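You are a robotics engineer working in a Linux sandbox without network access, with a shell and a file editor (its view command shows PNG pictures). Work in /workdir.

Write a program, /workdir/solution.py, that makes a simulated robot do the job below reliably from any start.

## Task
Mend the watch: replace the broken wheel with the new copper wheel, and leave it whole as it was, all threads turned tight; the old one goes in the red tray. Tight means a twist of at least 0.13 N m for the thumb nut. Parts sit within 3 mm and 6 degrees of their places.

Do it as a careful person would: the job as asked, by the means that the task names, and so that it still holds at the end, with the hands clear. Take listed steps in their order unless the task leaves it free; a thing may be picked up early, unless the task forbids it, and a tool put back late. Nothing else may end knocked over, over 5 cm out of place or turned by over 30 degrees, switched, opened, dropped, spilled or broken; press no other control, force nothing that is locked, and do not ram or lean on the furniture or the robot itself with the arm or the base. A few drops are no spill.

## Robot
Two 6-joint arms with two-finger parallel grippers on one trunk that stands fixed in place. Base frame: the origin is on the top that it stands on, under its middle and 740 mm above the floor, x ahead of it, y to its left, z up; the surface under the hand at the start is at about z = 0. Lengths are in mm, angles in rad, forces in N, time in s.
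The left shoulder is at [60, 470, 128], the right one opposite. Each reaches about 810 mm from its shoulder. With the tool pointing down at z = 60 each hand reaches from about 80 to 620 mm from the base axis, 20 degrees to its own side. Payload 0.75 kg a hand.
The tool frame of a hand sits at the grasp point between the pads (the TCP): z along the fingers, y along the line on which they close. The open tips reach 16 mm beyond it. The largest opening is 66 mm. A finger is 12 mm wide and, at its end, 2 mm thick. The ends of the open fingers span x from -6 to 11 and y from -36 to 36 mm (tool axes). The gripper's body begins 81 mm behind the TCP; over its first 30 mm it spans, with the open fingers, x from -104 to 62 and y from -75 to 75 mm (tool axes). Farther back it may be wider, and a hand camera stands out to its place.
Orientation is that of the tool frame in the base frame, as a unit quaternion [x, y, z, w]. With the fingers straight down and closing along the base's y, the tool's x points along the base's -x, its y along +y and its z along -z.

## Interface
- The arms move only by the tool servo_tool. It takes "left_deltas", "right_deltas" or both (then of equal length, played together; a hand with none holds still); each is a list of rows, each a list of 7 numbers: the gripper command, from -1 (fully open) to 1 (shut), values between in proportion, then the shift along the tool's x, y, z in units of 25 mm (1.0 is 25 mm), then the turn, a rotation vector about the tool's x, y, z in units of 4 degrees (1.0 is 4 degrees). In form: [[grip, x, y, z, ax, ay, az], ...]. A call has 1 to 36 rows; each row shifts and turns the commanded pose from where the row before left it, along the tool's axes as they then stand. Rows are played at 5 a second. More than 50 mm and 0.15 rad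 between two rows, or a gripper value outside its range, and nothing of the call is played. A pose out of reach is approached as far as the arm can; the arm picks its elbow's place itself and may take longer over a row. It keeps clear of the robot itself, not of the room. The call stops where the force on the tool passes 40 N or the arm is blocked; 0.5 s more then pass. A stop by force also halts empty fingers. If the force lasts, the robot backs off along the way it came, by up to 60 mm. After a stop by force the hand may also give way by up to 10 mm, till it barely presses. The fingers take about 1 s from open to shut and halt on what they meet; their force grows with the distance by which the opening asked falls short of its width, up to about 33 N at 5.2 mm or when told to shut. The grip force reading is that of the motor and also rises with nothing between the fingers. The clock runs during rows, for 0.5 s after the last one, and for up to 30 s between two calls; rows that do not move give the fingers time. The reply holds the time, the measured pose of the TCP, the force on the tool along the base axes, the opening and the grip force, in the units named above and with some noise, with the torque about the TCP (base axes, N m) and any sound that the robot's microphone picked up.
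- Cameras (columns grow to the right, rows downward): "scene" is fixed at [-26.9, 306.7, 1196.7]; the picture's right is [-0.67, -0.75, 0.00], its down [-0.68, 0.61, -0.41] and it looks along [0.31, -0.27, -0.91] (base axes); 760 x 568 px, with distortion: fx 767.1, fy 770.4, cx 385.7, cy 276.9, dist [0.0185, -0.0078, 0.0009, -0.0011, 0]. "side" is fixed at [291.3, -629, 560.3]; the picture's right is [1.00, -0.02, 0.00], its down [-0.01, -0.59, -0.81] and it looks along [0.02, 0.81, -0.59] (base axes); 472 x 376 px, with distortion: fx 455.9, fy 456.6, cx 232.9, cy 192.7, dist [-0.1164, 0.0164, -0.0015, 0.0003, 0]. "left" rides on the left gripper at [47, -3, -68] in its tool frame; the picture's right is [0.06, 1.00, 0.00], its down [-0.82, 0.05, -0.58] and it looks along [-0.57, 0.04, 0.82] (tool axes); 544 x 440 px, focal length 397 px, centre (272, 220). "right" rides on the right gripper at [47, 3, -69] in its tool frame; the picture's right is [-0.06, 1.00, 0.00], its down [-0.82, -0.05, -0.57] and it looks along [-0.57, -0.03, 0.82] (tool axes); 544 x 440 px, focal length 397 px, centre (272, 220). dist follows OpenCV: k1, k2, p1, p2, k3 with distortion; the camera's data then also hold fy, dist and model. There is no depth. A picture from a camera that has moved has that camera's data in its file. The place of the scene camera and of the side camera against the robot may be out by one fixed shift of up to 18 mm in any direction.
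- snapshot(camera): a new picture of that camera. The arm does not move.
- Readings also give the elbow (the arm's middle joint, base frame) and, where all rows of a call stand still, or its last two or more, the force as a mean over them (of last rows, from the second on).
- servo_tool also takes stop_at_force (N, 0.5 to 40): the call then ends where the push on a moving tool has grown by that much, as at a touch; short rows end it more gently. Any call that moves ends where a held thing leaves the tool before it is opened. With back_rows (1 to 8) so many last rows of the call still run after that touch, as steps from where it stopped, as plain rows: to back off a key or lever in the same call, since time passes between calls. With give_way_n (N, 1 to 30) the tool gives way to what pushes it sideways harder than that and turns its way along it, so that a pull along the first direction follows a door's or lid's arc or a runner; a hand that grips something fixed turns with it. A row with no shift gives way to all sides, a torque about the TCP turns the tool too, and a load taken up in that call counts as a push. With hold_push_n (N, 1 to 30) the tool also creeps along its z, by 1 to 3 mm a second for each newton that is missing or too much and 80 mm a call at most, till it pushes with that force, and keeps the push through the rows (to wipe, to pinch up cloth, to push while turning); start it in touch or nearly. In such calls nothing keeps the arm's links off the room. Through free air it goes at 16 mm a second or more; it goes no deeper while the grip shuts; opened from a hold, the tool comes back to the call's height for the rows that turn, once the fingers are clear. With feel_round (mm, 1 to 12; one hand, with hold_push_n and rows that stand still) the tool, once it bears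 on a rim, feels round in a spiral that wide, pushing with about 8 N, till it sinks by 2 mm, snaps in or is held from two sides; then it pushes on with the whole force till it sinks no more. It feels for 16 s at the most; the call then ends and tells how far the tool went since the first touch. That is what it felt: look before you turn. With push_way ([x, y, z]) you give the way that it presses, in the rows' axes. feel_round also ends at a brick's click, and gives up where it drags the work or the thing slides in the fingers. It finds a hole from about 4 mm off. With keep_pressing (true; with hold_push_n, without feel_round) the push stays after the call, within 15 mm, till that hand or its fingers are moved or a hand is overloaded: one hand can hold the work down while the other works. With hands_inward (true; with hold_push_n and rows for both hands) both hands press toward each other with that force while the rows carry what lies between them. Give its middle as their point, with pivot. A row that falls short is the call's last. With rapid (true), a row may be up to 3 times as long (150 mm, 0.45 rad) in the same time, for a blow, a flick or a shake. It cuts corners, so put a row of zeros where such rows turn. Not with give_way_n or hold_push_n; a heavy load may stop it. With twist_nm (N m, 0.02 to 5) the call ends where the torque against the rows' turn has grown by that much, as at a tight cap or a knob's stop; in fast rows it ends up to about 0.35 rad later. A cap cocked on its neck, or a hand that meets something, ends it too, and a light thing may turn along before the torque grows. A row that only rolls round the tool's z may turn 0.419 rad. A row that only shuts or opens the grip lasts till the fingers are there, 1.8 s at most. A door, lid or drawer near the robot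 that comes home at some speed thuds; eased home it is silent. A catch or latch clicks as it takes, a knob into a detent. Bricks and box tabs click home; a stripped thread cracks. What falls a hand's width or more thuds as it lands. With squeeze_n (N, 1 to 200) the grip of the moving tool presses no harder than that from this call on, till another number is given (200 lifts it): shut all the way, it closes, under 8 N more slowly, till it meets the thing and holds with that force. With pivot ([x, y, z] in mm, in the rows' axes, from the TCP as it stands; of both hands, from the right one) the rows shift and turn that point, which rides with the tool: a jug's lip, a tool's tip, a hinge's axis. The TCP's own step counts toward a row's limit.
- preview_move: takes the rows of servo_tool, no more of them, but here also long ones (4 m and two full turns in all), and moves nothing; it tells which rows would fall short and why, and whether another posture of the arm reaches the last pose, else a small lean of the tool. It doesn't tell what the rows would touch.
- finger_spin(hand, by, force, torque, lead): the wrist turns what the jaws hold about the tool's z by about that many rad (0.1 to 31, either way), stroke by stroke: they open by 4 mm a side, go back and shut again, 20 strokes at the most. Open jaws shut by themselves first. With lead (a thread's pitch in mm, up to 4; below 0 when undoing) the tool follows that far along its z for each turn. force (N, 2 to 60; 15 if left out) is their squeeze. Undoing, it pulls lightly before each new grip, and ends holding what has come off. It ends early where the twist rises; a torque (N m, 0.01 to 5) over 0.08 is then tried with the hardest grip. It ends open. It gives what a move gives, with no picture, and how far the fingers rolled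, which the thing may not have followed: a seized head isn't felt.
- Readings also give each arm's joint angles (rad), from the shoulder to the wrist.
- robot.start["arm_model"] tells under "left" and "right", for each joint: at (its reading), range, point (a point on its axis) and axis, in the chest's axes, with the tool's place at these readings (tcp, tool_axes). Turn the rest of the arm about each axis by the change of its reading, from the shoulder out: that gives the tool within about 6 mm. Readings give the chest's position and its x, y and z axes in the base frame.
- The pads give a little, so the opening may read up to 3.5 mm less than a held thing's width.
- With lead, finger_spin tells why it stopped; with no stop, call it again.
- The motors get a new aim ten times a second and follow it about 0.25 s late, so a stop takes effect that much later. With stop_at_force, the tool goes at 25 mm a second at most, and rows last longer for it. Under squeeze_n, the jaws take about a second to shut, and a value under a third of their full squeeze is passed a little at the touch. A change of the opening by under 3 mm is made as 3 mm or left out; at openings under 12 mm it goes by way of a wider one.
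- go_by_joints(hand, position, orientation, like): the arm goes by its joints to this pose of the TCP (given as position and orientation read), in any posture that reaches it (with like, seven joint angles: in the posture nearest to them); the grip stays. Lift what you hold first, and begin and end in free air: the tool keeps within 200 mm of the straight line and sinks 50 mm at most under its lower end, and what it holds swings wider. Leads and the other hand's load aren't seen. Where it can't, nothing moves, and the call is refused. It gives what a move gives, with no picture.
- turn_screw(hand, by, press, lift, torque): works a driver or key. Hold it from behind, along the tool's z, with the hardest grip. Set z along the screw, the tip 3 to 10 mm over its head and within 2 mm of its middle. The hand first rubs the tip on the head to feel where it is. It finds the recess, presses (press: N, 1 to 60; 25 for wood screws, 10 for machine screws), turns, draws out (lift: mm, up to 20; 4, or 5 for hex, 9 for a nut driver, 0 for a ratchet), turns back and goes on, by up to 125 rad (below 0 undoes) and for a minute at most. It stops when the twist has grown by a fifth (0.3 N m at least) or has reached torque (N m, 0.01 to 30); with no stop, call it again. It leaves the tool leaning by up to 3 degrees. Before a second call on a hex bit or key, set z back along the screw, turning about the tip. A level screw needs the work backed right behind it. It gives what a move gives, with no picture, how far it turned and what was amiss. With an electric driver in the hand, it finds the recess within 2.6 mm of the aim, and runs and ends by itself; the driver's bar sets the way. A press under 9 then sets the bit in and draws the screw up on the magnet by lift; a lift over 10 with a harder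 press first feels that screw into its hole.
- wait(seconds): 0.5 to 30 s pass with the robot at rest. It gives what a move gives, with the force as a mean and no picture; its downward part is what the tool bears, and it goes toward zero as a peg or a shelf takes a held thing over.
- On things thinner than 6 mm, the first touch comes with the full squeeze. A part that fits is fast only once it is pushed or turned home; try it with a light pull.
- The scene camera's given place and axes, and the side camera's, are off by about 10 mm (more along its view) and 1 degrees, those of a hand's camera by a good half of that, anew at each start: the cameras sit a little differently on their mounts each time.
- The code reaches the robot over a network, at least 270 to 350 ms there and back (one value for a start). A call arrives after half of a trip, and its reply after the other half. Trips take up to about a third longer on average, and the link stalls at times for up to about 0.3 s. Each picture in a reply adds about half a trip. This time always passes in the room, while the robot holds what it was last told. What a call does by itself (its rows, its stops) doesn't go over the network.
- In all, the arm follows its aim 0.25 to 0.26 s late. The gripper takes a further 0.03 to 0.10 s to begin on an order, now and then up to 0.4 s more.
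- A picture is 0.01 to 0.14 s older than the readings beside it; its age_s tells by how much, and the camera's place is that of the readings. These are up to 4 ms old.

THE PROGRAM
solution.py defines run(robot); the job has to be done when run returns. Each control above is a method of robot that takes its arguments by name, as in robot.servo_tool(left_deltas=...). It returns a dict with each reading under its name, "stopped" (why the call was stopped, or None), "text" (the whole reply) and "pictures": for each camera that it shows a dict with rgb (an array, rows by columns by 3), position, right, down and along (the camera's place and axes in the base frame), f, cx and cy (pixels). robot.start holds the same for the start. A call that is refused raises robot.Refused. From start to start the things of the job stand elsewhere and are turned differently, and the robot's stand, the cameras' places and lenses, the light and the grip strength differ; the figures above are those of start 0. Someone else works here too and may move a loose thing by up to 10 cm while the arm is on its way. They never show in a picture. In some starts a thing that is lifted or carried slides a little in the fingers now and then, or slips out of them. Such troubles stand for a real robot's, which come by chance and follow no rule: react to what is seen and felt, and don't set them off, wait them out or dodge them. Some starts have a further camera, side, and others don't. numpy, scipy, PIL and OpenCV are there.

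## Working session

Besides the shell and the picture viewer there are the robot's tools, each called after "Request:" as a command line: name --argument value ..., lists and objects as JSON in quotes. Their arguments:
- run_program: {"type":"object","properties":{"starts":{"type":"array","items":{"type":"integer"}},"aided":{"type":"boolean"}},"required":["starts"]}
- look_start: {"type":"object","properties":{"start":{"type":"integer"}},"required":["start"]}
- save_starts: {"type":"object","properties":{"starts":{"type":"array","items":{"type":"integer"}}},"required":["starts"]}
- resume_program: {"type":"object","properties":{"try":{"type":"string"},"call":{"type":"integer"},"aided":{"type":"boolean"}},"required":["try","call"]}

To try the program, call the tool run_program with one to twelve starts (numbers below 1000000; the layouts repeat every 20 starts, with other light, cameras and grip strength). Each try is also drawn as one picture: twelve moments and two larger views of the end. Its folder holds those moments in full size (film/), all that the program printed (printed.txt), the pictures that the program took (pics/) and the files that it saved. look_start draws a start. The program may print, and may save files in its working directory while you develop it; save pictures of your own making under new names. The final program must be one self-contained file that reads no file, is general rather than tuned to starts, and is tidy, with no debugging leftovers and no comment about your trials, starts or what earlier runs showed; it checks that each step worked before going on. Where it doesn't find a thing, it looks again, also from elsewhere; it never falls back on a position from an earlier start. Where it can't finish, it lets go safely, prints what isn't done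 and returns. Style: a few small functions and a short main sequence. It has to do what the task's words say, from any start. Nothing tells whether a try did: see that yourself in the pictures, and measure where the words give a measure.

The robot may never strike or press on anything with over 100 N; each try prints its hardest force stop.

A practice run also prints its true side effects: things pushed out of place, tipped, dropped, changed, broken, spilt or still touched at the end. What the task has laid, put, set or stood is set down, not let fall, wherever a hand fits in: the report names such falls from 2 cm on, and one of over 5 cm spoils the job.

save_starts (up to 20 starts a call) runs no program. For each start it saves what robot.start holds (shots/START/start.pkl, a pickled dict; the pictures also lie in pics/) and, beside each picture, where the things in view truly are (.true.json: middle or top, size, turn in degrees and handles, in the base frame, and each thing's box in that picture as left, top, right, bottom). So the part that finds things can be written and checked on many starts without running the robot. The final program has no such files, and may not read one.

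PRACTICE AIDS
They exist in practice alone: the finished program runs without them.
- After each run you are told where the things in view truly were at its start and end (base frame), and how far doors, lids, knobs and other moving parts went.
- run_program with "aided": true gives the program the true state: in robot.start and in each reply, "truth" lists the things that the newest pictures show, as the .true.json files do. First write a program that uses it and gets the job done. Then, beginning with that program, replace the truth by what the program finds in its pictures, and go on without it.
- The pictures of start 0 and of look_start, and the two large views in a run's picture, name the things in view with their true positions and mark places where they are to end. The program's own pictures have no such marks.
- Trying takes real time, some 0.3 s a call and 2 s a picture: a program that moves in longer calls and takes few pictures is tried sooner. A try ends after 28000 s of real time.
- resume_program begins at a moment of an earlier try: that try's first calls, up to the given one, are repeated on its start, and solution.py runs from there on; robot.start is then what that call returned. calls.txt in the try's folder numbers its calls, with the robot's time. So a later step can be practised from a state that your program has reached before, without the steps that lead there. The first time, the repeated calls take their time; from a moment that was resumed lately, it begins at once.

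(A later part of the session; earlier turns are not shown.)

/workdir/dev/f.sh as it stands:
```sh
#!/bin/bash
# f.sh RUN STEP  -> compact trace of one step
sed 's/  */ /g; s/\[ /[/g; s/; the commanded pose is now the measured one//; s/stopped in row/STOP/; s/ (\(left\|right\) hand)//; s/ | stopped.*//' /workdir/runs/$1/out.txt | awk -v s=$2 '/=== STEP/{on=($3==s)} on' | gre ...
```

Request:
run_program --starts '[102,103,105,106,107,108,109,111,112,114,117,118]' --aided true

```text
start 102: the program ran to its end; ended at 1655 s after 783 calls; force stops 0; side effects: none; picture: runs/022_start102/film.png
truly, at the start (base frame, mm): brass centre wheel middle [368.0, 10.0, 27.0], turned -90.0 degrees; copper wheel middle [278.0, -196.0, 9.0], turned 112.0 degrees; small steel wheel middle [348.0, -25.0, 21.0], turned 71.0 degrees; dial ring middle [368.0, 10.0, 36.0], turned -90.0 degrees; short hour hand middle [359.0, -6.0, 46.0], turned 150.0 degrees; long minute hand middle [393.0, 10.0, 56.0], turned -90.0 degrees; thumb nut middle [404.0, -52.0, 45.0], turned -90.0 degrees; thumb nut middle [404.0, 72.0, 45.0], turned -90.0 degrees; thumb nut middle [296.0, 10.0, 45.0], turned -90.0 degrees; centre cap middle [368.0, 10.0, 68.0], turned -90.0 degrees; broken wheel middle [357.0, 53.0, 21.0], turned -66.0 degrees; watch scrap top [437.0, -167.0, 4.0], turned 30.0 degrees; red tray middle [437.0, -167.0, 10.0], turned 30.0 degrees; watch case middle [408.0, 10.0, 38.0], turned -90.0 degrees; leaflet middle [656.0, -17.0, 133.0], turned -90.0 degrees
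truly, at the end (base frame, mm): brass centre wheel middle [367.0, 11.0, 27.0], turned -91.0 degrees; copper wheel middle [357.0, 53.0, 21.0], turned 41.0 degrees; small steel wheel middle [347.0, -23.0, 21.0], turned 70.0 degrees; dial ring middle [368.0, 11.0, 36.0], turned -91.0 degrees; short hour hand middle [217.0, 120.0, 5.0], turned -120.0 degrees; long minute hand middle [213.0, -29.0, 5.0], turned -90.0 degrees; thumb nut middle [402.0, -52.0, 51.0], turned -171.0 degrees; thumb nut middle [405.0, 73.0, 45.0], turned 30.0 degrees; thumb nut middle [296.0, 12.0, 45.0], turned 146.0 degrees; centre cap middle [271.0, 157.0, 6.0], turned -90.0 degrees; broken wheel middle [441.0, -167.0, 13.0], turned 16.0 degrees; watch scrap top [439.0, -165.0, 4.0], turned 30.0 degrees; red tray middle [439.0, -165.0, 10.0], turned 30.0 degrees; green lead middle [336.0, 490.0, 2.0]; watch case middle [407.0, 10.0, 38.0], turned -91.0 degrees; green plug middle [457.0, 468.0, 6.0], turned -90.0 degrees
Trouble: the thumb nut does not sit in its place
Trouble: the thumb nut is not to be seen
Trouble: the thumb nut is not to be seen
Trouble: the thumb nut is not to be seen
Trouble: the thumb nut is not to be seen
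Not done: screw on thumb nut
Not done: put on hour hand
Not done: put on minute hand
Not done: put on cap
Not done: withdraw

start 103: the program ran to its end; ended at 1687 s after 691 calls; force stops 0; side effects: none; picture: runs/022_start103/film.png
truly, at the start (base frame, mm): brass centre wheel middle [318.0, -40.0, 27.0], turned -90.0 degrees; copper wheel middle [292.0, -183.0, 9.0], turned -106.0 degrees; small steel wheel middle [298.0, -75.0, 21.0], turned 71.0 degrees; dial ring middle [318.0, -40.0, 36.0], turned -90.0 degrees; short hour hand middle [309.0, -56.0, 46.0], turned 150.0 degrees; long minute hand middle [343.0, -40.0, 56.0], turned -90.0 degrees; thumb nut middle [354.0, -102.0, 45.0], turned -90.0 degrees; thumb nut middle [354.0, 22.0, 45.0], turned -90.0 degrees; thumb nut middle [246.0, -40.0, 45.0], turned -90.0 degrees; centre cap middle [318.0, -40.0, 68.0], turned -90.0 degrees; broken wheel middle [307.0, 3.0, 21.0], turned -66.0 degrees; watch scrap top [243.0, -328.0, 4.0], turned -168.0 degrees; red tray middle [243.0, -328.0, 10.0], turned -168.0 degrees; watch case middle [358.0, -40.0, 38.0], turned -90.0 degrees; leaflet middle [625.0, -24.0, 133.0], turned -87.0 degrees
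truly, at the end (base frame, mm): brass centre wheel middle [318.0, -40.0, 27.0], turned -90.0 degrees; copper wheel middle [307.0, 2.0, 21.0], turned 168.0 degrees; small steel wheel middle [298.0, -75.0, 21.0], turned 71.0 degrees; dial ring middle [318.0, -41.0, 36.0], turned -90.0 degrees; short hour hand middle [309.0, -56.0, 46.0], turned 150.0 degrees; long minute hand middle [344.0, -40.0, 56.0], turned -90.0 degrees; thumb nut middle [355.0, -102.0, 45.0], turned 161.0 degrees; thumb nut middle [354.0, 22.0, 45.0], turned 31.0 degrees; thumb nut middle [246.0, -40.0, 45.0], turned 19.0 degrees; centre cap middle [318.0, -40.0, 68.0], turned -90.0 degrees; broken wheel middle [250.0, -326.0, 13.0], turned 14.0 degrees; watch scrap top [244.0, -327.0, 4.0], turned -168.0 degrees; green lead middle [286.0, 440.0, 2.0]; green plug middle [407.0, 462.0, 6.0], turned -90.0 degrees; green plug middle [407.0, 418.0, 6.0], turned -90.0 degrees; red tray middle [244.0, -327.0, 10.0], turned -168.0 degrees

start 105: the program ran to its end; ended at 1598 s after 675 calls; force stops 0; side effects: none; picture: runs/022_start105/film.png
truly, at the start (base frame, mm): brass centre wheel middle [318.0, 60.0, 27.0], turned -90.0 degrees; copper wheel middle [175.0, -114.0, 9.0], turned -162.0 degrees; small steel wheel middle [298.0, 25.0, 21.0], turned 71.0 degrees; dial ring middle [318.0, 60.0, 36.0], turned -90.0 degrees; short hour hand middle [309.0, 44.0, 46.0], turned 150.0 degrees; long minute hand middle [343.0, 60.0, 56.0], turned -90.0 degrees; thumb nut middle [354.0, -2.0, 45.0], turned -90.0 degrees; thumb nut middle [354.0, 122.0, 45.0], turned -90.0 degrees; thumb nut middle [246.0, 60.0, 45.0], turned -90.0 degrees; centre cap middle [318.0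, 60.0, 68.0], turned -90.0 degrees; broken wheel middle [307.0, 103.0, 21.0], turned -66.0 degrees; watch scrap top [378.0, -240.0, 4.0], turned -90.0 degrees; watch case middle [358.0, 60.0, 38.0], turned -90.0 degrees; red tray middle [378.0, -240.0, 10.0], turned -90.0 degrees; leaflet middle [624.0, -31.0, 133.0], turned -87.0 degrees; green plug middle [407.0, 518.0, 6.0], turned -90.0 degrees
truly, at the end (base frame, mm): brass centre wheel middle [317.0, 60.0, 27.0], turned -91.0 degrees; copper wheel middle [307.0, 103.0, 21.0], turned 131.0 degrees; small steel wheel middle [297.0, 26.0, 21.0], turned 70.0 degrees; dial ring middle [317.0, 60.0, 36.0], turned -91.0 degrees; short hour hand middle [308.0, 44.0, 46.0], turned 149.0 degrees; long minute hand middle [342.0, 59.0, 56.0], turned -91.0 degrees; thumb nut middle [353.0, -3.0, 45.0], turned -101.0 degrees; thumb nut middle [354.0, 122.0, 45.0], turned 16.0 degrees; thumb nut middle [245.0, 60.0, 45.0], turned 160.0 degrees; centre cap middle [317.0, 60.0, 68.0], turned -115.0 degrees; broken wheel middle [385.0, -240.0, 13.0], turned 18.0 degrees; watch scrap top [381.0, -238.0, 4.0], turned -89.0 degrees; green lead middle [286.0, 540.0, 2.0]; green plug middle [407.0, 518.0, 6.0], turned -90.0 degrees; green plug middle [407.0, 562.0, 6.0], turned -90.0 degrees; green plug middle [407.0, 603.0, 6.0], turned -90.0 degrees

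start 106: the program ran to its end; ended at 2020 s after 822 calls; force stops 0; side effects: none; picture: runs/022_start106/film.png
truly, at the start (base frame, mm): brass centre wheel middle [368.0, 60.0, 27.0], turned -90.0 degrees; copper wheel middle [331.0, -104.0, 9.0], turned -159.0 degrees; small steel wheel middle [348.0, 25.0, 21.0], turned 71.0 degrees; dial ring middle [368.0, 60.0, 36.0], turned -90.0 degrees; short hour hand middle [359.0, 44.0, 46.0], turned 150.0 degrees; long minute hand middle [393.0, 60.0, 56.0], turned -90.0 degrees; thumb nut middle [404.0, -2.0, 45.0], turned -90.0 degrees; thumb nut middle [404.0, 123.0, 45.0], turned -90.0 degrees; thumb nut middle [296.0, 60.0, 45.0], turned -90.0 degrees; centre cap middle [368.0, 60.0, 68.0], turned -90.0 degrees; broken wheel middle [357.0, 103.0, 21.0], turned -66.0 degrees; watch scrap top [455.0, -103.0, 4.0], turned 171.0 degrees; watch case middle [408.0, 60.0, 38.0], turned -90.0 degrees; red tray middle [455.0, -103.0, 10.0], turned 171.0 degrees; leaflet middle [654.0, 1.0, 133.0], turned -89.0 degrees
truly, at the end (base frame, mm): brass centre wheel middle [367.0, 60.0, 27.0], turned -91.0 degrees; copper wheel middle [356.0, 102.0, 21.0], turned 133.0 degrees; small steel wheel middle [347.0, 25.0, 21.0], turned 71.0 degrees; dial ring middle [367.0, 59.0, 36.0], turned -90.0 degrees; short hour hand middle [358.0, 44.0, 46.0], turned 151.0 degrees; long minute hand middle [392.0, 59.0, 56.0], turned -91.0 degrees; thumb nut middle [403.0, -3.0, 45.0], turned -156.0 degrees; thumb nut middle [403.0, 122.0, 45.0], turned 23.0 degrees; thumb nut middle [295.0, 60.0, 45.0], turned 138.0 degrees; centre cap middle [367.0, 60.0, 68.0], turned -90.0 degrees; broken wheel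 middle [457.0, -103.0, 13.0], turned 12.0 degrees; watch scrap top [456.0, -102.0, 4.0], turned 171.0 degrees; green lead middle [336.0, 540.0, 2.0]; green plug middle [457.0, 518.0, 6.0], turned -90.0 degrees; green lead middle [336.0, 625.0, 2.0]; green plug middle [457.0, 562.0, 6.0], turned -90.0 degrees
Trouble: the left arm was stopped: stopped in row 6 (left hand): the held thing left the tool; the commanded pose is now the measured one
Trouble: the dial slipped out of the fingers
Trouble: the thumb nut slipped out of the fingers
Trouble: the thumb nut does not sit in its place

start 107: the program ran to its end; ended at 855 s after 404 calls; force stops 0; side effects: none; picture: runs/022_start107/film.png
truly, at the start (base frame, mm): brass centre wheel middle [318.0, 60.0, 27.0], turned -90.0 degrees; copper wheel middle [171.0, -212.0, 9.0], turned 27.0 degrees; small steel wheel middle [298.0, 25.0, 21.0], turned 71.0 degrees; dial ring middle [318.0, 60.0, 36.0], turned -90.0 degrees; short hour hand middle [309.0, 44.0, 46.0], turned 150.0 degrees; long minute hand middle [343.0, 60.0, 56.0], turned -90.0 degrees; thumb nut middle [354.0, -2.0, 45.0], turned -90.0 degrees; thumb nut middle [354.0, 122.0, 45.0], turned -90.0 degrees; thumb nut middle [246.0, 60.0, 45.0], turned -90.0 degrees; centre cap middle [318.0, 60.0, 68.0], turned -90.0 degrees; broken wheel middle [307.0, 103.0, 21.0], turned -66.0 degrees; watch scrap top [281.0, -163.0, 4.0], turned -133.0 degrees; red tray middle [281.0, -163.0, 10.0], turned -133.0 degrees; watch case middle [358.0, 60.0, 38.0], turned -90.0 degrees; leaflet middle [607.0, 108.0, 133.0], turned -88.0 degrees
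truly, at the end (base frame, mm): brass centre wheel middle [318.0, 61.0, 27.0], turned -90.0 degrees; copper wheel middle [171.0, -212.0, 9.0], turned 27.0 degrees; small steel wheel middle [298.0, 26.0, 21.0], turned 71.0 degrees; dial pillar middle [354.0, -2.0, 22.0], turned -95.0 degrees; dial ring middle [315.0, 79.0, 48.0], turned -92.0 degrees; short hour hand middle [167.0, 138.0, 5.0], turned -119.0 degrees; long minute hand middle [163.0, -13.0, 5.0], turned -89.0 degrees; thumb nut middle [450.0, 242.0, 5.0], turned -6.0 degrees; thumb nut middle [419.0, 209.0, 5.0], turned -9.0 degrees; thumb nut middle [181.0, 218.0, 5.0], turned 6.0 degrees; centre cap middle [218.0, 206.0, 6.0], turned -114.0 degrees; broken wheel middle [307.0, 104.0, 21.0], turned -66.0 degrees; watch scrap top [281.0, -163.0, 4.0], turned -133.0 degrees; red tray middle [281.0, -163.0, 10.0], turned -133.0 degrees; watch case middle [358.0, 61.0, 38.0], turned -90.0 degrees
Trouble: the dial slipped out of the fingers
Trouble: the dial is not to be seen
Trouble: the dial is not to be seen
Trouble: the dial is not to be seen
Trouble: the dial is not to be seen
Not done: take off dial
Not done: discard broken wheel
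Not done: put on copper wheel
Not done: put on dial
Not done: screw on thumb nut
Not done: screw on thumb nut
Not done: screw on thumb nut
Not done: put on hour hand
Not done: put on minute hand
Not done: put on cap
Not done: withdraw

start 108: the program ran to its end; ended at 1882 s after 784 calls; force stops 0; side effects: none; picture: runs/022_start108/film.png
truly, at the start (base frame, mm): brass centre wheel middle [368.0, 10.0, 27.0], turned -90.0 degrees; copper wheel middle [385.0, -121.0, 9.0], turned 9.0 degrees; small steel wheel middle [348.0, -25.0, 21.0], turned 71.0 degrees; dial ring middle [368.0, 10.0, 36.0], turned -90.0 degrees; short hour hand middle [359.0, -6.0, 46.0], turned 150.0 degrees; long minute hand middle [393.0, 10.0, 56.0], turned -90.0 degrees; thumb nut middle [404.0, -52.0, 45.0], turned -90.0 degrees; thumb nut middle [404.0, 73.0, 45.0], turned -90.0 degrees; thumb nut middle [296.0, 10.0, 45.0], turned -90.0 degrees; centre cap middle [368.0, 10.0, 68.0], turned -90.0 degrees; broken wheel middle [357.0, 53.0, 21.0], turned -66.0 degrees; watch scrap top [340.0, -261.0, 4.0], turned -173.0 degrees; watch case middle [408.0, 10.0, 38.0], turned -90.0 degrees; red tray middle [340.0, -261.0, 10.0], turned -173.0 degrees; leaflet middle [675.0, 92.0, 133.0], turned -87.0 degrees; green lead middle [336.0, 490.0, 2.0]
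truly, at the end (base frame, mm): brass centre wheel middle [368.0, 9.0, 27.0], turned -91.0 degrees; copper wheel middle [357.0, 52.0, 21.0], turned -66.0 degrees; small steel wheel middle [348.0, -26.0, 21.0], turned 72.0 degrees; dial ring middle [368.0, 9.0, 36.0], turned -90.0 degrees; short hour hand middle [359.0, -7.0, 46.0], turned 150.0 degrees; long minute hand middle [393.0, 9.0, 56.0], turned -90.0 degrees; thumb nut middle [404.0, -53.0, 45.0], turned 145.0 degrees; thumb nut middle [404.0, 71.0, 45.0], turned 31.0 degrees; thumb nut middle [296.0, 8.0, 45.0], turned 141.0 degrees; centre cap middle [368.0, 9.0, 68.0], turned -110.0 degrees; broken wheel middle [345.0, -259.0, 13.0], turned 10.0 degrees; watch scrap top [343.0, -259.0, 4.0], turned -173.0 degrees; green lead middle [336.0, 490.0, 2.0]; green lead middle [336.0, 575.0, 2.0]; blue lead middle [336.0, 660.0, 2.0]; red tray middle [343.0, -259.0, 10.0], turned -173.0 degrees
Trouble: the minute hand does not go on

start 109: the program ran to its end; ended at 1744 s after 739 calls; force stops 0; side effects: none; picture: runs/022_start109/film.png
truly, at the start (base frame, mm): brass centre wheel middle [318.0, -40.0, 27.0], turned -90.0 degrees; copper wheel middle [167.0, -148.0, 9.0], turned -21.0 degrees; small steel wheel middle [298.0, -75.0, 21.0], turned 71.0 degrees; dial ring middle [318.0, -40.0, 36.0], turned -90.0 degrees; short hour hand middle [309.0, -56.0, 46.0], turned 150.0 degrees; long minute hand middle [343.0, -40.0, 56.0], turned -90.0 degrees; thumb nut middle [354.0, -102.0, 45.0], turned -90.0 degrees; thumb nut middle [354.0, 22.0, 45.0], turned -90.0 degrees; thumb nut middle [246.0, -40.0, 45.0], turned -90.0 degrees; centre cap middle [318.0, -40.0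, 68.0], turned -90.0 degrees; broken wheel middle [307.0, 3.0, 21.0], turned -66.0 degrees; watch scrap top [322.0, -250.0, 4.0], turned 95.0 degrees; watch case middle [358.0, -40.0, 38.0], turned -90.0 degrees; red tray middle [322.0, -250.0, 10.0], turned 95.0 degrees; leaflet middle [611.0, -71.0, 133.0], turned -93.0 degrees; green plug middle [407.0, 418.0, 6.0], turned -90.0 degrees
truly, at the end (base frame, mm): brass centre wheel middle [318.0, -41.0, 27.0], turned -90.0 degrees; copper wheel middle [307.0, 1.0, 21.0], turned -101.0 degrees; small steel wheel middle [298.0, -76.0, 21.0], turned 72.0 degrees; dial ring middle [318.0, -42.0, 36.0], turned -90.0 degrees; short hour hand middle [309.0, -57.0, 46.0], turned 150.0 degrees; long minute hand middle [343.0, -42.0, 56.0], turned -91.0 degrees; thumb nut middle [354.0, -103.0, 45.0], turned 172.0 degrees; thumb nut middle [354.0, 21.0, 45.0], turned 37.0 degrees; thumb nut middle [246.0, -42.0, 45.0], turned 17.0 degrees; centre cap middle [318.0, -41.0, 68.0], turned -90.0 degrees; broken wheel middle [331.0, -251.0, 13.0], turned 21.0 degrees; watch scrap top [326.0, -247.0, 4.0], turned 95.0 degrees; green lead middle [286.0, 440.0, 2.0]; green lead middle [286.0, 525.0, 2.0]; green plug middle [407.0, 462.0, 6.0], turned -90.0 degrees; green plug middle [407.0, 503.0, 6.0], turned -90.0 degrees

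start 111: the program ran to its end; ended at 303 s after 156 calls; force stops 0; side effects: none; picture: runs/022_start111/film.png
truly, at the start (base frame, mm): brass centre wheel middle [318.0, 60.0, 27.0], turned -90.0 degrees; copper wheel middle [386.0, -75.0, 9.0], turned 96.0 degrees; small steel wheel middle [298.0, 25.0, 21.0], turned 71.0 degrees; dial ring middle [318.0, 60.0, 36.0], turned -90.0 degrees; short hour hand middle [309.0, 44.0, 46.0], turned 150.0 degrees; long minute hand middle [343.0, 60.0, 56.0], turned -90.0 degrees; thumb nut middle [354.0, -2.0, 45.0], turned -90.0 degrees; thumb nut middle [354.0, 122.0, 45.0], turned -90.0 degrees; thumb nut middle [246.0, 60.0, 45.0], turned -90.0 degrees; centre cap middle [318.0, 60.0, 68.0], turned -90.0 degrees; broken wheel middle [307.0, 103.0, 21.0], turned -66.0 degrees; watch scrap top [287.0, -215.0, 4.0], turned -104.0 degrees; watch case middle [358.0, 60.0, 38.0], turned -90.0 degrees; red tray middle [287.0, -215.0, 10.0], turned -104.0 degrees; leaflet middle [608.0, -20.0, 133.0], turned -90.0 degrees; green plug middle [407.0, 518.0, 6.0], turned -90.0 degrees
truly, at the end (base frame, mm): brass centre wheel middle [318.0, 60.0, 27.0], turned -90.0 degrees; copper wheel middle [386.0, -75.0, 9.0], turned 96.0 degrees; small steel wheel middle [298.0, 26.0, 21.0], turned 71.0 degrees; dial ring middle [318.0, 60.0, 36.0], turned -90.0 degrees; short hour hand middle [220.0, 203.0, 5.0], turned -179.0 degrees; long minute hand middle [199.0, -94.0, 5.0], turned -148.0 degrees; thumb nut middle [354.0, -2.0, 45.0], turned -90.0 degrees; thumb nut middle [354.0, 123.0, 45.0], turned -90.0 degrees; thumb nut middle [246.0, 60.0, 45.0], turned -90.0 degrees; centre cap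 middle [180.0, 131.0, 6.0], turned -148.0 degrees; broken wheel middle [307.0, 103.0, 21.0], turned -66.0 degrees; watch scrap top [287.0, -215.0, 4.0], turned -104.0 degrees; watch case middle [358.0, 60.0, 38.0], turned -90.0 degrees; red tray middle [287.0, -215.0, 10.0], turned -104.0 degrees; leaflet middle [608.0, -20.0, 133.0], turned -90.0 degrees; green plug middle [407.0, 518.0, 6.0], turned -90.0 degrees
Trouble: the fingers missed the thumb nut
Trouble: the fingers missed the thumb nut
Trouble: the fingers missed the thumb nut
Trouble: the fingers missed the thumb nut
Trouble: the fingers missed the thumb nut
Not done: take off thumb nut
Not done: take off thumb nut
Not done: take off thumb nut
Not done: take off dial
Not done: discard broken wheel
Not done: put on copper wheel
Not done: put on dial
Not done: screw on thumb nut
Not done: screw on thumb nut
Not done: screw on thumb nut
Not done: put on hour hand
Not done: put on minute hand
Not done: put on cap
Not done: withdraw

start 112: the program ran to its end; ended at 1639 s after 686 calls; force stops 0; side effects: none; picture: runs/022_start112/film.png
truly, at the start (base frame, mm): brass centre wheel middle [318.0, 10.0, 27.0], turned -90.0 degrees; copper wheel middle [182.0, -109.0, 9.0], turned 20.0 degrees; small steel wheel middle [298.0, -25.0, 21.0], turned 71.0 degrees; dial ring middle [318.0, 10.0, 36.0], turned -90.0 degrees; short hour hand middle [309.0, -6.0, 46.0], turned 150.0 degrees; long minute hand middle [343.0, 10.0, 56.0], turned -90.0 degrees; thumb nut middle [354.0, -52.0, 45.0], turned -90.0 degrees; thumb nut middle [354.0, 72.0, 45.0], turned -90.0 degrees; thumb nut middle [246.0, 10.0, 45.0], turned -90.0 degrees; centre cap middle [318.0, 10.0, 68.0],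 turned -90.0 degrees; broken wheel middle [307.0, 53.0, 21.0], turned -66.0 degrees; watch scrap top [378.0, -290.0, 4.0], turned -90.0 degrees; red tray middle [378.0, -290.0, 10.0], turned -90.0 degrees; watch case middle [358.0, 10.0, 38.0], turned -90.0 degrees; leaflet middle [616.0, 29.0, 133.0], turned -91.0 degrees; green plug middle [407.0, 468.0, 6.0], turned -90.0 degrees
truly, at the end (base frame, mm): brass centre wheel middle [318.0, 9.0, 27.0], turned -90.0 degrees; copper wheel middle [306.0, 52.0, 21.0], turned -48.0 degrees; small steel wheel middle [298.0, -26.0, 21.0], turned 71.0 degrees; dial ring middle [317.0, 9.0, 36.0], turned -90.0 degrees; short hour hand middle [308.0, -7.0, 46.0], turned 150.0 degrees; long minute hand middle [342.0, 9.0, 56.0], turned -90.0 degrees; thumb nut middle [354.0, -53.0, 45.0], turned 133.0 degrees; thumb nut middle [354.0, 72.0, 45.0], turned 13.0 degrees; thumb nut middle [246.0, 9.0, 45.0], turned 153.0 degrees; centre cap middle [318.0, 9.0, 68.0], turned -90.0 degrees; broken wheel middle [383.0, -289.0, 13.0], turned 11.0 degrees; watch scrap top [379.0, -290.0, 4.0], turned -90.0 degrees; green lead middle [286.0, 490.0, 2.0]; green plug middle [407.0, 468.0, 6.0], turned -90.0 degrees; green plug middle [407.0, 512.0, 6.0], turned -90.0 degrees; red tray middle [379.0, -290.0, 10.0], turned -90.0 degrees

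start 114: the program ran to its end; ended at 1680 s after 695 calls; force stops 0; side effects: none; picture: runs/022_start114/film.png
truly, at the start (base frame, mm): brass centre wheel middle [318.0, 10.0, 27.0], turned -90.0 degrees; copper wheel middle [260.0, -285.0, 9.0], turned -69.0 degrees; small steel wheel middle [298.0, -25.0, 21.0], turned 71.0 degrees; dial ring middle [318.0, 10.0, 36.0], turned -90.0 degrees; short hour hand middle [309.0, -6.0, 46.0], turned 150.0 degrees; long minute hand middle [343.0, 10.0, 56.0], turned -90.0 degrees; thumb nut middle [354.0, -52.0, 45.0], turned -90.0 degrees; thumb nut middle [354.0, 72.0, 45.0], turned -90.0 degrees; thumb nut middle [246.0, 10.0, 45.0], turned -90.0 degrees; centre cap middle [318.0, 10.0, 68.0], turned -90.0 degrees; broken wheel middle [307.0, 53.0, 21.0], turned -66.0 degrees; watch scrap top [368.0, -187.0, 4.0], turned -2.0 degrees; watch case middle [358.0, 10.0, 38.0], turned -90.0 degrees; red tray middle [368.0, -187.0, 10.0], turned -2.0 degrees; leaflet middle [608.0, -30.0, 133.0], turned -89.0 degrees; green plug middle [407.0, 468.0, 6.0], turned -90.0 degrees
truly, at the end (base frame, mm): brass centre wheel middle [318.0, 9.0, 27.0], turned -90.0 degrees; copper wheel middle [307.0, 52.0, 21.0], turned -138.0 degrees; small steel wheel middle [298.0, -25.0, 21.0], turned 71.0 degrees; dial ring middle [318.0, 8.0, 36.0], turned -90.0 degrees; short hour hand middle [309.0, -7.0, 46.0], turned 150.0 degrees; long minute hand middle [343.0, 9.0, 56.0], turned -90.0 degrees; thumb nut middle [354.0, -53.0, 45.0], turned 150.0 degrees; thumb nut middle [354.0, 72.0, 45.0], turned 18.0 degrees; thumb nut middle [246.0, 9.0, 45.0], turned 140.0 degrees; centre cap middle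 [318.0, 9.0, 68.0], turned -90.0 degrees; broken wheel middle [372.0, -186.0, 13.0], turned 11.0 degrees; watch scrap top [369.0, -186.0, 4.0], turned -2.0 degrees; green lead middle [286.0, 490.0, 2.0]; green plug middle [407.0, 468.0, 6.0], turned -90.0 degrees; green plug middle [407.0, 512.0, 6.0], turned -90.0 degrees; green lead middle [286.0, 575.0, 2.0]

start 117: the program ran to its end; ended at 1701 s after 704 calls; force stops 0; side effects: none; picture: runs/022_start117/film.png
truly, at the start (base frame, mm): brass centre wheel middle [368.0, 60.0, 27.0], turned -90.0 degrees; copper wheel middle [249.0, -147.0, 9.0], turned -116.0 degrees; small steel wheel middle [348.0, 25.0, 21.0], turned 71.0 degrees; dial ring middle [368.0, 60.0, 36.0], turned -90.0 degrees; short hour hand middle [359.0, 44.0, 46.0], turned 150.0 degrees; long minute hand middle [393.0, 60.0, 56.0], turned -90.0 degrees; thumb nut middle [404.0, -2.0, 45.0], turned -90.0 degrees; thumb nut middle [404.0, 123.0, 45.0], turned -90.0 degrees; thumb nut middle [296.0, 60.0, 45.0], turned -90.0 degrees; centre cap middle [368.0, 60.0, 68.0], turned -90.0 degrees; broken wheel middle [357.0, 103.0, 21.0], turned -66.0 degrees; watch scrap top [422.0, -115.0, 4.0], turned 65.0 degrees; watch case middle [408.0, 60.0, 38.0], turned -90.0 degrees; red tray middle [422.0, -115.0, 10.0], turned 65.0 degrees; leaflet middle [663.0, 109.0, 133.0], turned -91.0 degrees; green lead middle [336.0, 540.0, 2.0]
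truly, at the end (base frame, mm): brass centre wheel middle [367.0, 59.0, 27.0], turned -91.0 degrees; copper wheel middle [356.0, 102.0, 21.0], turned 168.0 degrees; small steel wheel middle [347.0, 25.0, 21.0], turned 70.0 degrees; dial ring middle [367.0, 60.0, 36.0], turned -91.0 degrees; short hour hand middle [358.0, 44.0, 46.0], turned 149.0 degrees; long minute hand middle [392.0, 59.0, 56.0], turned -91.0 degrees; thumb nut middle [403.0, -3.0, 45.0], turned 108.0 degrees; thumb nut middle [403.0, 122.0, 45.0], turned 13.0 degrees; thumb nut middle [295.0, 60.0, 45.0], turned 156.0 degrees; centre cap middle [367.0, 60.0, 68.0], turned -90.0 degrees; broken wheel middle [426.0, -115.0, 13.0], turned 11.0 degrees; watch scrap top [424.0, -113.0, 4.0], turned 65.0 degrees; green lead middle [336.0, 540.0, 2.0]; green plug middle [457.0, 518.0, 6.0], turned -90.0 degrees; red tray middle [424.0, -113.0, 10.0], turned 65.0 degrees

start 118: the program ran to its end; ended at 1860 s after 909 calls; force stops 0; side effects: none; picture: runs/022_start118/film.png
truly, at the start (base frame, mm): brass centre wheel middle [368.0, 60.0, 27.0], turned -90.0 degrees; copper wheel middle [183.0, 30.0, 9.0], turned -143.0 degrees; small steel wheel middle [348.0, 25.0, 21.0], turned 71.0 degrees; dial ring middle [368.0, 60.0, 36.0], turned -90.0 degrees; short hour hand middle [359.0, 44.0, 46.0], turned 150.0 degrees; long minute hand middle [393.0, 60.0, 56.0], turned -90.0 degrees; thumb nut middle [404.0, -2.0, 45.0], turned -90.0 degrees; thumb nut middle [404.0, 122.0, 45.0], turned -90.0 degrees; thumb nut middle [296.0, 60.0, 45.0], turned -90.0 degrees; centre cap middle [368.0, 60.0, 68.0], turned -90.0 degrees; broken wheel middle [357.0, 103.0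, 21.0], turned -66.0 degrees; watch scrap top [374.0, -155.0, 4.0], turned 58.0 degrees; red tray middle [374.0, -155.0, 10.0], turned 58.0 degrees; watch case middle [408.0, 60.0, 38.0], turned -90.0 degrees; leaflet middle [677.0, 31.0, 133.0], turned -92.0 degrees
truly, at the end (base frame, mm): brass centre wheel middle [369.0, 61.0, 27.0], turned -90.0 degrees; copper wheel middle [357.0, 103.0, 21.0], turned 131.0 degrees; small steel wheel middle [349.0, 26.0, 21.0], turned 71.0 degrees; dial ring middle [369.0, 61.0, 36.0], turned -90.0 degrees; short hour hand middle [253.0, 214.0, 5.0], turned -120.0 degrees; long minute hand middle [213.0, 115.0, 5.0], turned -90.0 degrees; thumb nut middle [443.0, -88.0, 5.0], turned 138.0 degrees; thumb nut middle [405.0, 123.0, 45.0], turned 29.0 degrees; thumb nut middle [159.0, -24.0, 5.0], turned -8.0 degrees; centre cap middle [183.0, -67.0, 6.0], turned -89.0 degrees; broken wheel middle [380.0, -155.0, 13.0], turned 12.0 degrees; watch scrap top [375.0, -155.0, 4.0], turned 58.0 degrees; red tray middle [375.0, -155.0, 10.0], turned 58.0 degrees; watch case middle [409.0, 60.0, 38.0], turned -90.0 degrees; leaflet middle [677.0, 31.0, 133.0], turned -92.0 degrees
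Trouble: the watch is not where it was
Trouble: the thumb nut is not to be seen
Trouble: the thumb nut is not to be seen
Trouble: the thumb nut is not to be seen
Trouble: the thumb nut is not to be seen
Trouble: the thumb nut is not to be seen
Trouble: the thumb nut is not to be seen
Not done: screw on thumb nut
Not done: screw on thumb nut
Not done: put on hour hand
Not done: put on minute hand
Not done: put on cap
Not done: withdraw
```

```bash
cd /workdir; dev/f.sh 022_start111 0 150 | head -30; dev/f.sh 022_start111 4 150 | head -14; echo; dev/f.sh 022_start102 13 170 | grep -A32 "lined up" | cut -c1-150 | head -60
```

```text
=== STEP 0 prepare at call 0 cpu 0
> prepare
 #2 l t5 go<use [321.4 470.9 188.8] y-0 l0.6 c [-1. -1. 6.] F [6. -0. 3.] Tz 0.01 o 65.9 
 #3 r t8 go<use [320.9 -469.8 190.9] y-0 l0.1 c [-0. -0. 3.] F [5. 1. 4.] Tz -0.01 o 65.9 
 #7 l t14 go<travel [167.9 272.6 189.4] y0 l0.3 c [2. -3. 4.] F [-3. 5. -3.] Tz 0.0 o 65.9 
 #10 l t18 go<use [316.7 469.6 190.6] y0 l0.1 c [4. 0. 4.] F [-4. -1. -2.] Tz 0.0 o 65.9 
 #11 r t21 go<travel [169.8 -273.6 190. ] y0 l0.4 c [0. 4. 4.] F [-3. -4. -3.] Tz 0.05 o 65.9 
 #14 r t25 go<use [316.1 -469.5 189.5] y0 l0.2 c [4. -0. 5.] F [-5. -0. -4.] Tz -0.01 o 65.9 
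 #15 l t29 go<travel [169.6 71.5 191.7] y-0 l0.1 c [0. -1. 7.] F [-2. 7. -2.] Tz 0.01 o 65.9 
 > calibrate left
 #18 l t33 go<travel [28.4 63.6 134.8] y-114 l0.6 c [0. -1. 4.] F [0. -2. 4.] Tz 0.04 o 65.9 
 sight True fits 29 best 0.84/427 moved [4.2 2.2 -2.5] [-0.1 -1.4 -6.2]
 #21 l t38 go<travel [50.2 -1.4 113.2] y176 l0.3 c [2. -2. 7.] F [-5. 7. -3.] Tz 0.03 o 65.9 
 sight True fits 1 best 0.86/438 moved [-1.1 0.1 0.4] [-0.2 -0.1 -0.1]
 #24 l t45 go<travel [-34.1 35.3 114.4] y-44 l0.3 c [0. -3. 6.] F [-4. 8. -2.] Tz -0.02 o 65.9 
 sight True fits 1 best 0.87/444 moved [0.5 0.1 -0.4] [-0. -0. 0.1]
 #27 l t49 go<travel [-0.5 1.8 113.9] y-114 l0.4 c [3. -2. 7.] F [-5. 9. -3.] Tz 0.04 o 65.9 
 sight True fits 29 best 0.83/317 moved [-0. 0.3 -0.1] [0. -0. -0.1]
 > calibrate right
 #30 l t55 go<use [360.3 205.3 185.7] y-58 l0.9 c [1. 0. 9.] F [2. -0. -5.] Tz 0.01 o 65.9 
 #31 r t59 go<travel [-70.7 -12.3 133.9] y9 l0.3 c [1. 2. 9.] F [-6. -13. -4.] Tz -0.03 o 65.9 
 sight True fits 1 best 0.89/470 moved [-3.4 9.2 -2.2] [-1.3 0.8 -3.4]
 #34 r t64 go<travel [-25. 41.9 114.9] y-60 l0.4 c [-1. 2. 10.] F [2. 5. 3.] Tz 0.01 o 65.9 
 sight True fits 1 best 0.88/408 moved [1.3 -2.4 0.1] [-0.3 -0.2 -0.1]
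 #37 r t70 go<travel [-16.1 -47.2 115.5] y80 l0.6 c [2. -1. 9.] F [-4. -5. -1.] Tz -0.01 o 65.9 
 sight True fits 1 best 0.91/406 moved [-0.1 1. 0. ] [-0.1 -0. 0. ]
 #40 r t75 go<travel [-18.8 -1.8 115.2] y10 l0.3 c [0. 1. 10.] F [-7. -13. -2.] Tz 0.02 o 65.9 
 sight True fits 1 best 0.85/333 moved [-0. -0.5 -0. ] [0. -0. -0.1]
 #43 r t81 go<use [-451.9 -264.4 187.9] y-59 l0.5 c [0. -0. 6.] F [5. 0. -2.] Tz 0.01 o 65.9 
 #48 l t86 go<travel [113.7 230.9 188.9] y-58 l0.2 c [3. -4. 5.] F [-3. 4. -2.] Tz -0.01 o 65.9 
=== STEP 4 take_off thumb nut at call 112 cpu 6
> take_off thumb nut
 > take thumb nut
 > locate thumb nut 
 #112 l t211 go<rise [93. 164.8 93.4] y-58 l0.2 c [2. -4. 10.] F [1. -1. -6.] Tz 0.03 o 34.4 
 #113 l t215 go<travel [36.9 62.2 101.2] y51 l0.4 c [0. -3. 6.] F [-5. 7. -2.] Tz -0.04 o 34.4 
 #115 l t217 go<travel [35.6 59.9 81.9] y51 l0.6 c [-1. -1. 2.] F [0. -1. 4.] Tz -0.06 o 34.4 
 sight True fits 25 best 0.76/167 moved [-0.2 -0.4 0.6] [-0. 0. 0.1]
 find thumb nut False fits 1 best 0.09/9 [36. 62.4 40. ] h0.0 l0.0 TRUE [36. 63. 40.] h0 tilt0
 > grasp left thumb nut
 #117 l t222 glide<settle [37.5 63.8 55.6] y51 l0.1 c [1. -3. 8.] F [-2. 5. -3.] Tz 0.03 o 34.4 
 #118 l t225 glide<settle [35.9 63.8 42.5] y51 l0.1 c [2. -3. 9.] F [2. -3. -1.] Tz 0.0 o 34.4 
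 #119 l t226 set_fingers<grasp [35.9 63.7 42.4] y51 l0.1 c [2. -3. 9.] F [3. -2. -0.] Tz -0.03 o 0.0 
 !! TROUBLE the fingers missed the thumb nut

 lined up: miss [0.2 0. -0.4 -0. 0. -0.1] bias [0.5 -0.2] target [37.6 -65.1 57.2] sag [-0.3 21.2 9. 1.5 -1.5 -1.7] fr [3.4 13.9 5.7 1.2 2.6 3.5]
 > lower right 4.0
 #558 r t1312 glide<lower [38.1 -64.9 49.9] y-60 l0.4 c [2. 2. 11.] F [-5. -6. -3.] Tz -0.03 o 19.5 
 = lower True 
 > release right
 #559 r t1313 release<put_on [38.1 -64.9 49.9] y-60 l0.4 c [2. 2. 15.] F [8. 8. 1.] Tz -0.03 o 19.5 
 #560 r t1314 set_fingers<release [38.2 -64.7 49.9] y-60 l0.3 c [2. 2. 15.] F [7. 9. 1.] Tz 0.01 o 33.4 
 #561 r t1318 glide<release [37.3 -64.9 71.1] y-60 l0.5 c [2. 2. 16.] F [-4. -5. -4.] Tz 0.0 o 33.4 
 > check right thumb nut 
 #562 r t1319 go<travel [38.1 -63.7 71. ] y-60 l0.1 c [0. 2. 17.] F [10. 12. 2.] Tz 0.0 o 33.4 
 sight True fits 25 best 0.81/101 moved [-0. 0.5 -0.2] [-0. -0. -0.2]
 !! TROUBLE the thumb nut does not sit in its place
> let_go
 #564 r t1321 set_fingers<free_hand [38. -63.2 70.8] y-60 l0.0 c [1. 2. 17.] F [8. 10. -0.] Tz 0.01 o 47.5 
 #565 r t1324 glide<free_hand [37.4 -63.2 91.1] y-60 l0.1 c [2. 2. 15.] F [2. 3. 1.] Tz -0.02 o 47.5 
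> screw_on thumb nut
 > locate thumb nut right
 #566 r t1326 go<travel [38.4 -62.1 82.2] y-60 l0.6 c [-0. 2. 11.] F [6. 8. 3.] Tz -0.03 o 34.6 
 sight True fits 25 best 0.82/108 moved [-0.1 -0.1 0. ] [-0. -0. 0.]
 find thumb nut False fits 2 best 0.43/43 [36.9 -63.1 43. ] h83.0 l0.1 TRUE [36.1 -62.1 46. ] h-80 tilt0
 #568 r t1328 go<travel [26.5 -48.3 94.2] y-60 l0.7 c [3. 2. 10.] F [-10. -14. -4.] Tz -0.02 o 34.6 
 sight True fits 1 best 0.90/190 moved [0.1 -0.2 -0. ] [-0. 0. -0.]
 find thumb nut False fits 14 best 0.89/89 [36.9 -63.1 0. ] h83.0 l0.0 TRUE [36.1 -62.1 46. ] h-80 tilt0
 #570 r t1331 go<use [-35.7 -480.4 190.5] y1 l0.1 c [-1. -0. 5.] F [8. 1. 1.] Tz 0.0 o 34.6 
 #572 l t1335 go<travel [-204.6 253.4 188.9] y1 l0.5 c [1. -5. 5.] F [-3. 5. -4.] Tz -0.02 o 33.4 
 #575 l t1339 go<use [-59.7 450.9 190.3] y1 l0.4 c [4. 0. 5.] F [-5. -0. -4.] Tz -0.01 o 33.4 
 #576 r t1342 go<travel [-194.4 -288.2 188.3] y2 l0.5 c [2. 4. 6.] F [-2. -5. -3.] Tz 0.02 o 34.6 
 #579 r t1346 go<travel [129.6 -173.1 104.2] y1 l0.4 c [3. 2. 9.] F [-10. -8. -4.] Tz -0.04 o 34.6 
 #581 r t1349 go<travel [132.3 -171. 89.4] y1 l1.2 c [1. 0. 4.] F [2. 2. 4.] Tz -0.02 o 34.6 
 find thumb nut False fits 4 best 0.30/30 [144.9 -172.1 0. ] h83.0 l0.0 TRUE [36.1 -62.1 46. ] h-80 tilt0
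 #583 r t1351 go<travel [79.2 -207.7 95.6] y1 l0.3 c [1. 2. 15.] F [11. 8. 0.] Tz 0.01 o 34.6 
 #585 r t1353 go<travel [80.1 -207. 84.5] y1 l0.7 c [1. 2. 6.] F [5. 3. 3.] Tz 0.03 o 34.6 
 find thumb nut False fits 4 best 0.45/30 [91.9 -207.1 0. ] h83.0 l0.0 TRUE [36.1 -62.1 46. ] h-80 tilt0
```

```bash
cd /workdir; grep -n "TROUBLE\|=== STEP 1[12]" runs/022_start118/out.txt | cut -c1-120; dev/f.sh 022_start118 11 170 | grep -B6 -A10 "TROUBLE" | cut -c1-150 | head -40;  dev/f.sh 022_start118 12 170 | head -24
```

```text
306:      !! TROUBLE the watch is not where it was
607:=== STEP 11 screw_on thumb nut at call 391 cpu 10
704:        !! TROUBLE the thumb nut is not to be seen
805:=== STEP 12 screw_on thumb nut at call 539 cpu 12
890:    !! TROUBLE the thumb nut is not to be seen
997:        !! TROUBLE the thumb nut is not to be seen
1091:        !! TROUBLE the thumb nut is not to be seen
1176:    !! TROUBLE the thumb nut is not to be seen
1261:    !! TROUBLE the thumb nut is not to be seen
 #456 l t1009 go<use [-49.5 415.2 190. ] y0 l0.3 c [6. 0. 4.] F [-6. 1. -4.] Tz 0.0 o 34.5 
 #457 r t1013 go<travel [-195.8 -130.5 194. ] y-1 l0.4 c [0. 3. 6.] F [-3. -9. -5.] Tz 0.02 o 66.0 
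 #460 r t1018 go<use [-50.2 -527.8 191.2] y-1 l0.2 c [3. -1. 4.] F [-5. 0. -3.] Tz -0.02 o 66.0 
 #461 l t1021 go<travel [-36.4 217.4 191.3] y0 l0.3 c [3. -2. 5.] F [-5. 3. -3.] Tz -0.01 o 34.5 
 #464 l t1024 go<use [-43. 415.8 189.2] y0 l0.3 c [-1. -0. 5.] F [5. 1. 1.] Tz -0.01 o 34.5 
 #465 r t1027 go<travel [-39.2 -329. 191.4] y-1 l0.5 c [3. 0. 6.] F [-6. -5. -5.] Tz -0.02 o 66.0 
 !! TROUBLE the thumb nut is not to be seen
> let_go
> screw_on thumb nut
 > locate thumb nut left
 #468 r t1031 go<use [-46.8 -527.2 191.9] y-1 l0.3 c [-1. -2. 3.] F [7. 1. 2.] Tz 0.0 o 66.0 
 #469 l t1034 go<travel [-132.8 235.7 102.2] y1 l0.7 c [1. -1. 1.] F [0. -1. 3.] Tz 0.03 o 34.5 
 #471 l t1036 go<travel [-132.5 235.6 83.3] y1 l0.6 c [1. -1. -0.] F [1. -0. 4.] Tz 0.06 o 34.5 
 find thumb nut True fits 1 best 0.91/91 [-120.6 237.6 -0.1] h-120.9 l0.3 TRUE [-122. 237. 0.] h76 tilt0
 #473 l t1038 go<travel [-117.1 233.6 36.7] y1 l1.2 c [2. 1. -1.] F [-0. 0. 4.] Tz 0.04 o 34.5 
 find thumb nut True fits 1 best 0.88/88 [-120.9 237.4 -0. ] h-120.9 l0.3 TRUE [-122. 237. 0.] h76 tilt0
 > put_on thumb nut
=== STEP 12 screw_on thumb nut at call 539 cpu 12
> screw_on thumb nut
 > locate thumb nut left
 #539 l t1225 go<rise [37.1 61.9 90.3] y60 l0.1 c [3. -2. 20.] F [4. -4. -3.] Tz -0.02 o 33.5 
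 #540 l t1228 go<travel [-222.1 -83.2 103. ] y1 l0.6 c [2. -3. 8.] F [-2. 9. -1.] Tz 0.0 o 33.5 
 #542 l t1230 go<travel [-221.3 -86.6 88.4] y2 l1.2 c [2. -1. 3.] F [-0. -2. 3.] Tz -0.01 o 33.5 
 find thumb nut True fits 2 best 0.61/61 [-206.1 -87.7 -5.3] h-105.6 l0.1 TRUE [-210. -84. 0.] h82 tilt0
 #544 l t1232 go<travel [-203.3 -90.6 36.6] y1 l1.3 c [1. -1. 2.] F [0. 0. 3.] Tz 0.02 o 33.5 
 find thumb nut False fits 2 best 0.50/50 [-206.1 -87.7 -5.3] h-105.6 l0.1 TRUE [-210. -84. 0.] h82 tilt0
 #546 l t1234 go<travel [-203.9 -86.4 32.9] y1 l0.5 c [0. -2. 11.] F [1. -4. -1.] Tz 0.02 o 33.5 
 find thumb nut False fits 2 best 0.47/47 [-207.3 -84. 0. ] h-105.6 l0.0 TRUE [-210. -84. 0.] h82 tilt0
 #548 l t1237 go<rise [-204. -86.6 92.4] y1 l0.1 c [1. -2. 18.] F [3. -12. -0.] Tz 0.01 o 33.5 
 #549 l t1240 go<use [-54.8 412.5 188.6] y2 l0.5 c [3. 1. 5.] F [-5. -0. -4.] Tz 0.0 o 33.5 
 #551 l t1246 go<travel [-225.9 -86.7 102.4] y2 l0.9 c [1. -2. 8.] F [-2. 12. -2.] Tz -0.03 o 33.5 
 #553 l t1248 go<travel [-225.3 -89.2 88.5] y2 l1.4 c [1. -0. 2.] F [-1. -2. 4.] Tz 0.03 o 33.5 
 find thumb nut True fits 1 best 0.87/87 [-208.8 -87.8 0.7] h-105.6 l0.1 TRUE [-210. -84. 0.] h82 tilt0
 #555 l t1250 go<travel [-206.2 -91.6 41.3] y2 l1.4 c [1. -0. 3.] F [0. -1. 2.] Tz 0.03 o 33.5 
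 find thumb nut False fits 2 best 0.48/48 [-208.8 -87.8 0.7] h-105.6 l0.1 TRUE [-210. -84. 0.] h82 tilt0
 #557 l t1253 go<rise [-206.6 -90. 90.5] y2 l0.4 c [1. -4. 21.] F [1. -3. -4.] Tz 0.01 o 33.5 
 #558 l t1257 go<use [-55.8 413.8 187.2] y1 l0.5 c [4. -0. 6.] F [-5. -0. -4.] Tz 0.0 o 33.5 
 #559 r t1260 go<travel [-32.2 -208.1 100.9] y-0 l0.3 c [2. 3. 7.] F [-6. -6. -2.] Tz 0.03 o 35.0 
 #561 r t1263 go<travel [-29.5 -204.7 86.7] y-0 l0.9 c [-0. 1. 2.] F [2. 0. 4.] Tz 0.03 o 35.0 
 find thumb nut False fits 4 best 0.36/36 [-18.3 -207. 0. ] h-105.6 l0.0 TRUE [74. -148. 0.] h-132 tilt0
 #563 r t1266 go<use [-50.3 -527.6 184.1] y-1 l0.6 c [3. -1. 11.] F [1. 0. -4.] Tz -0.03 o 35.0 
```

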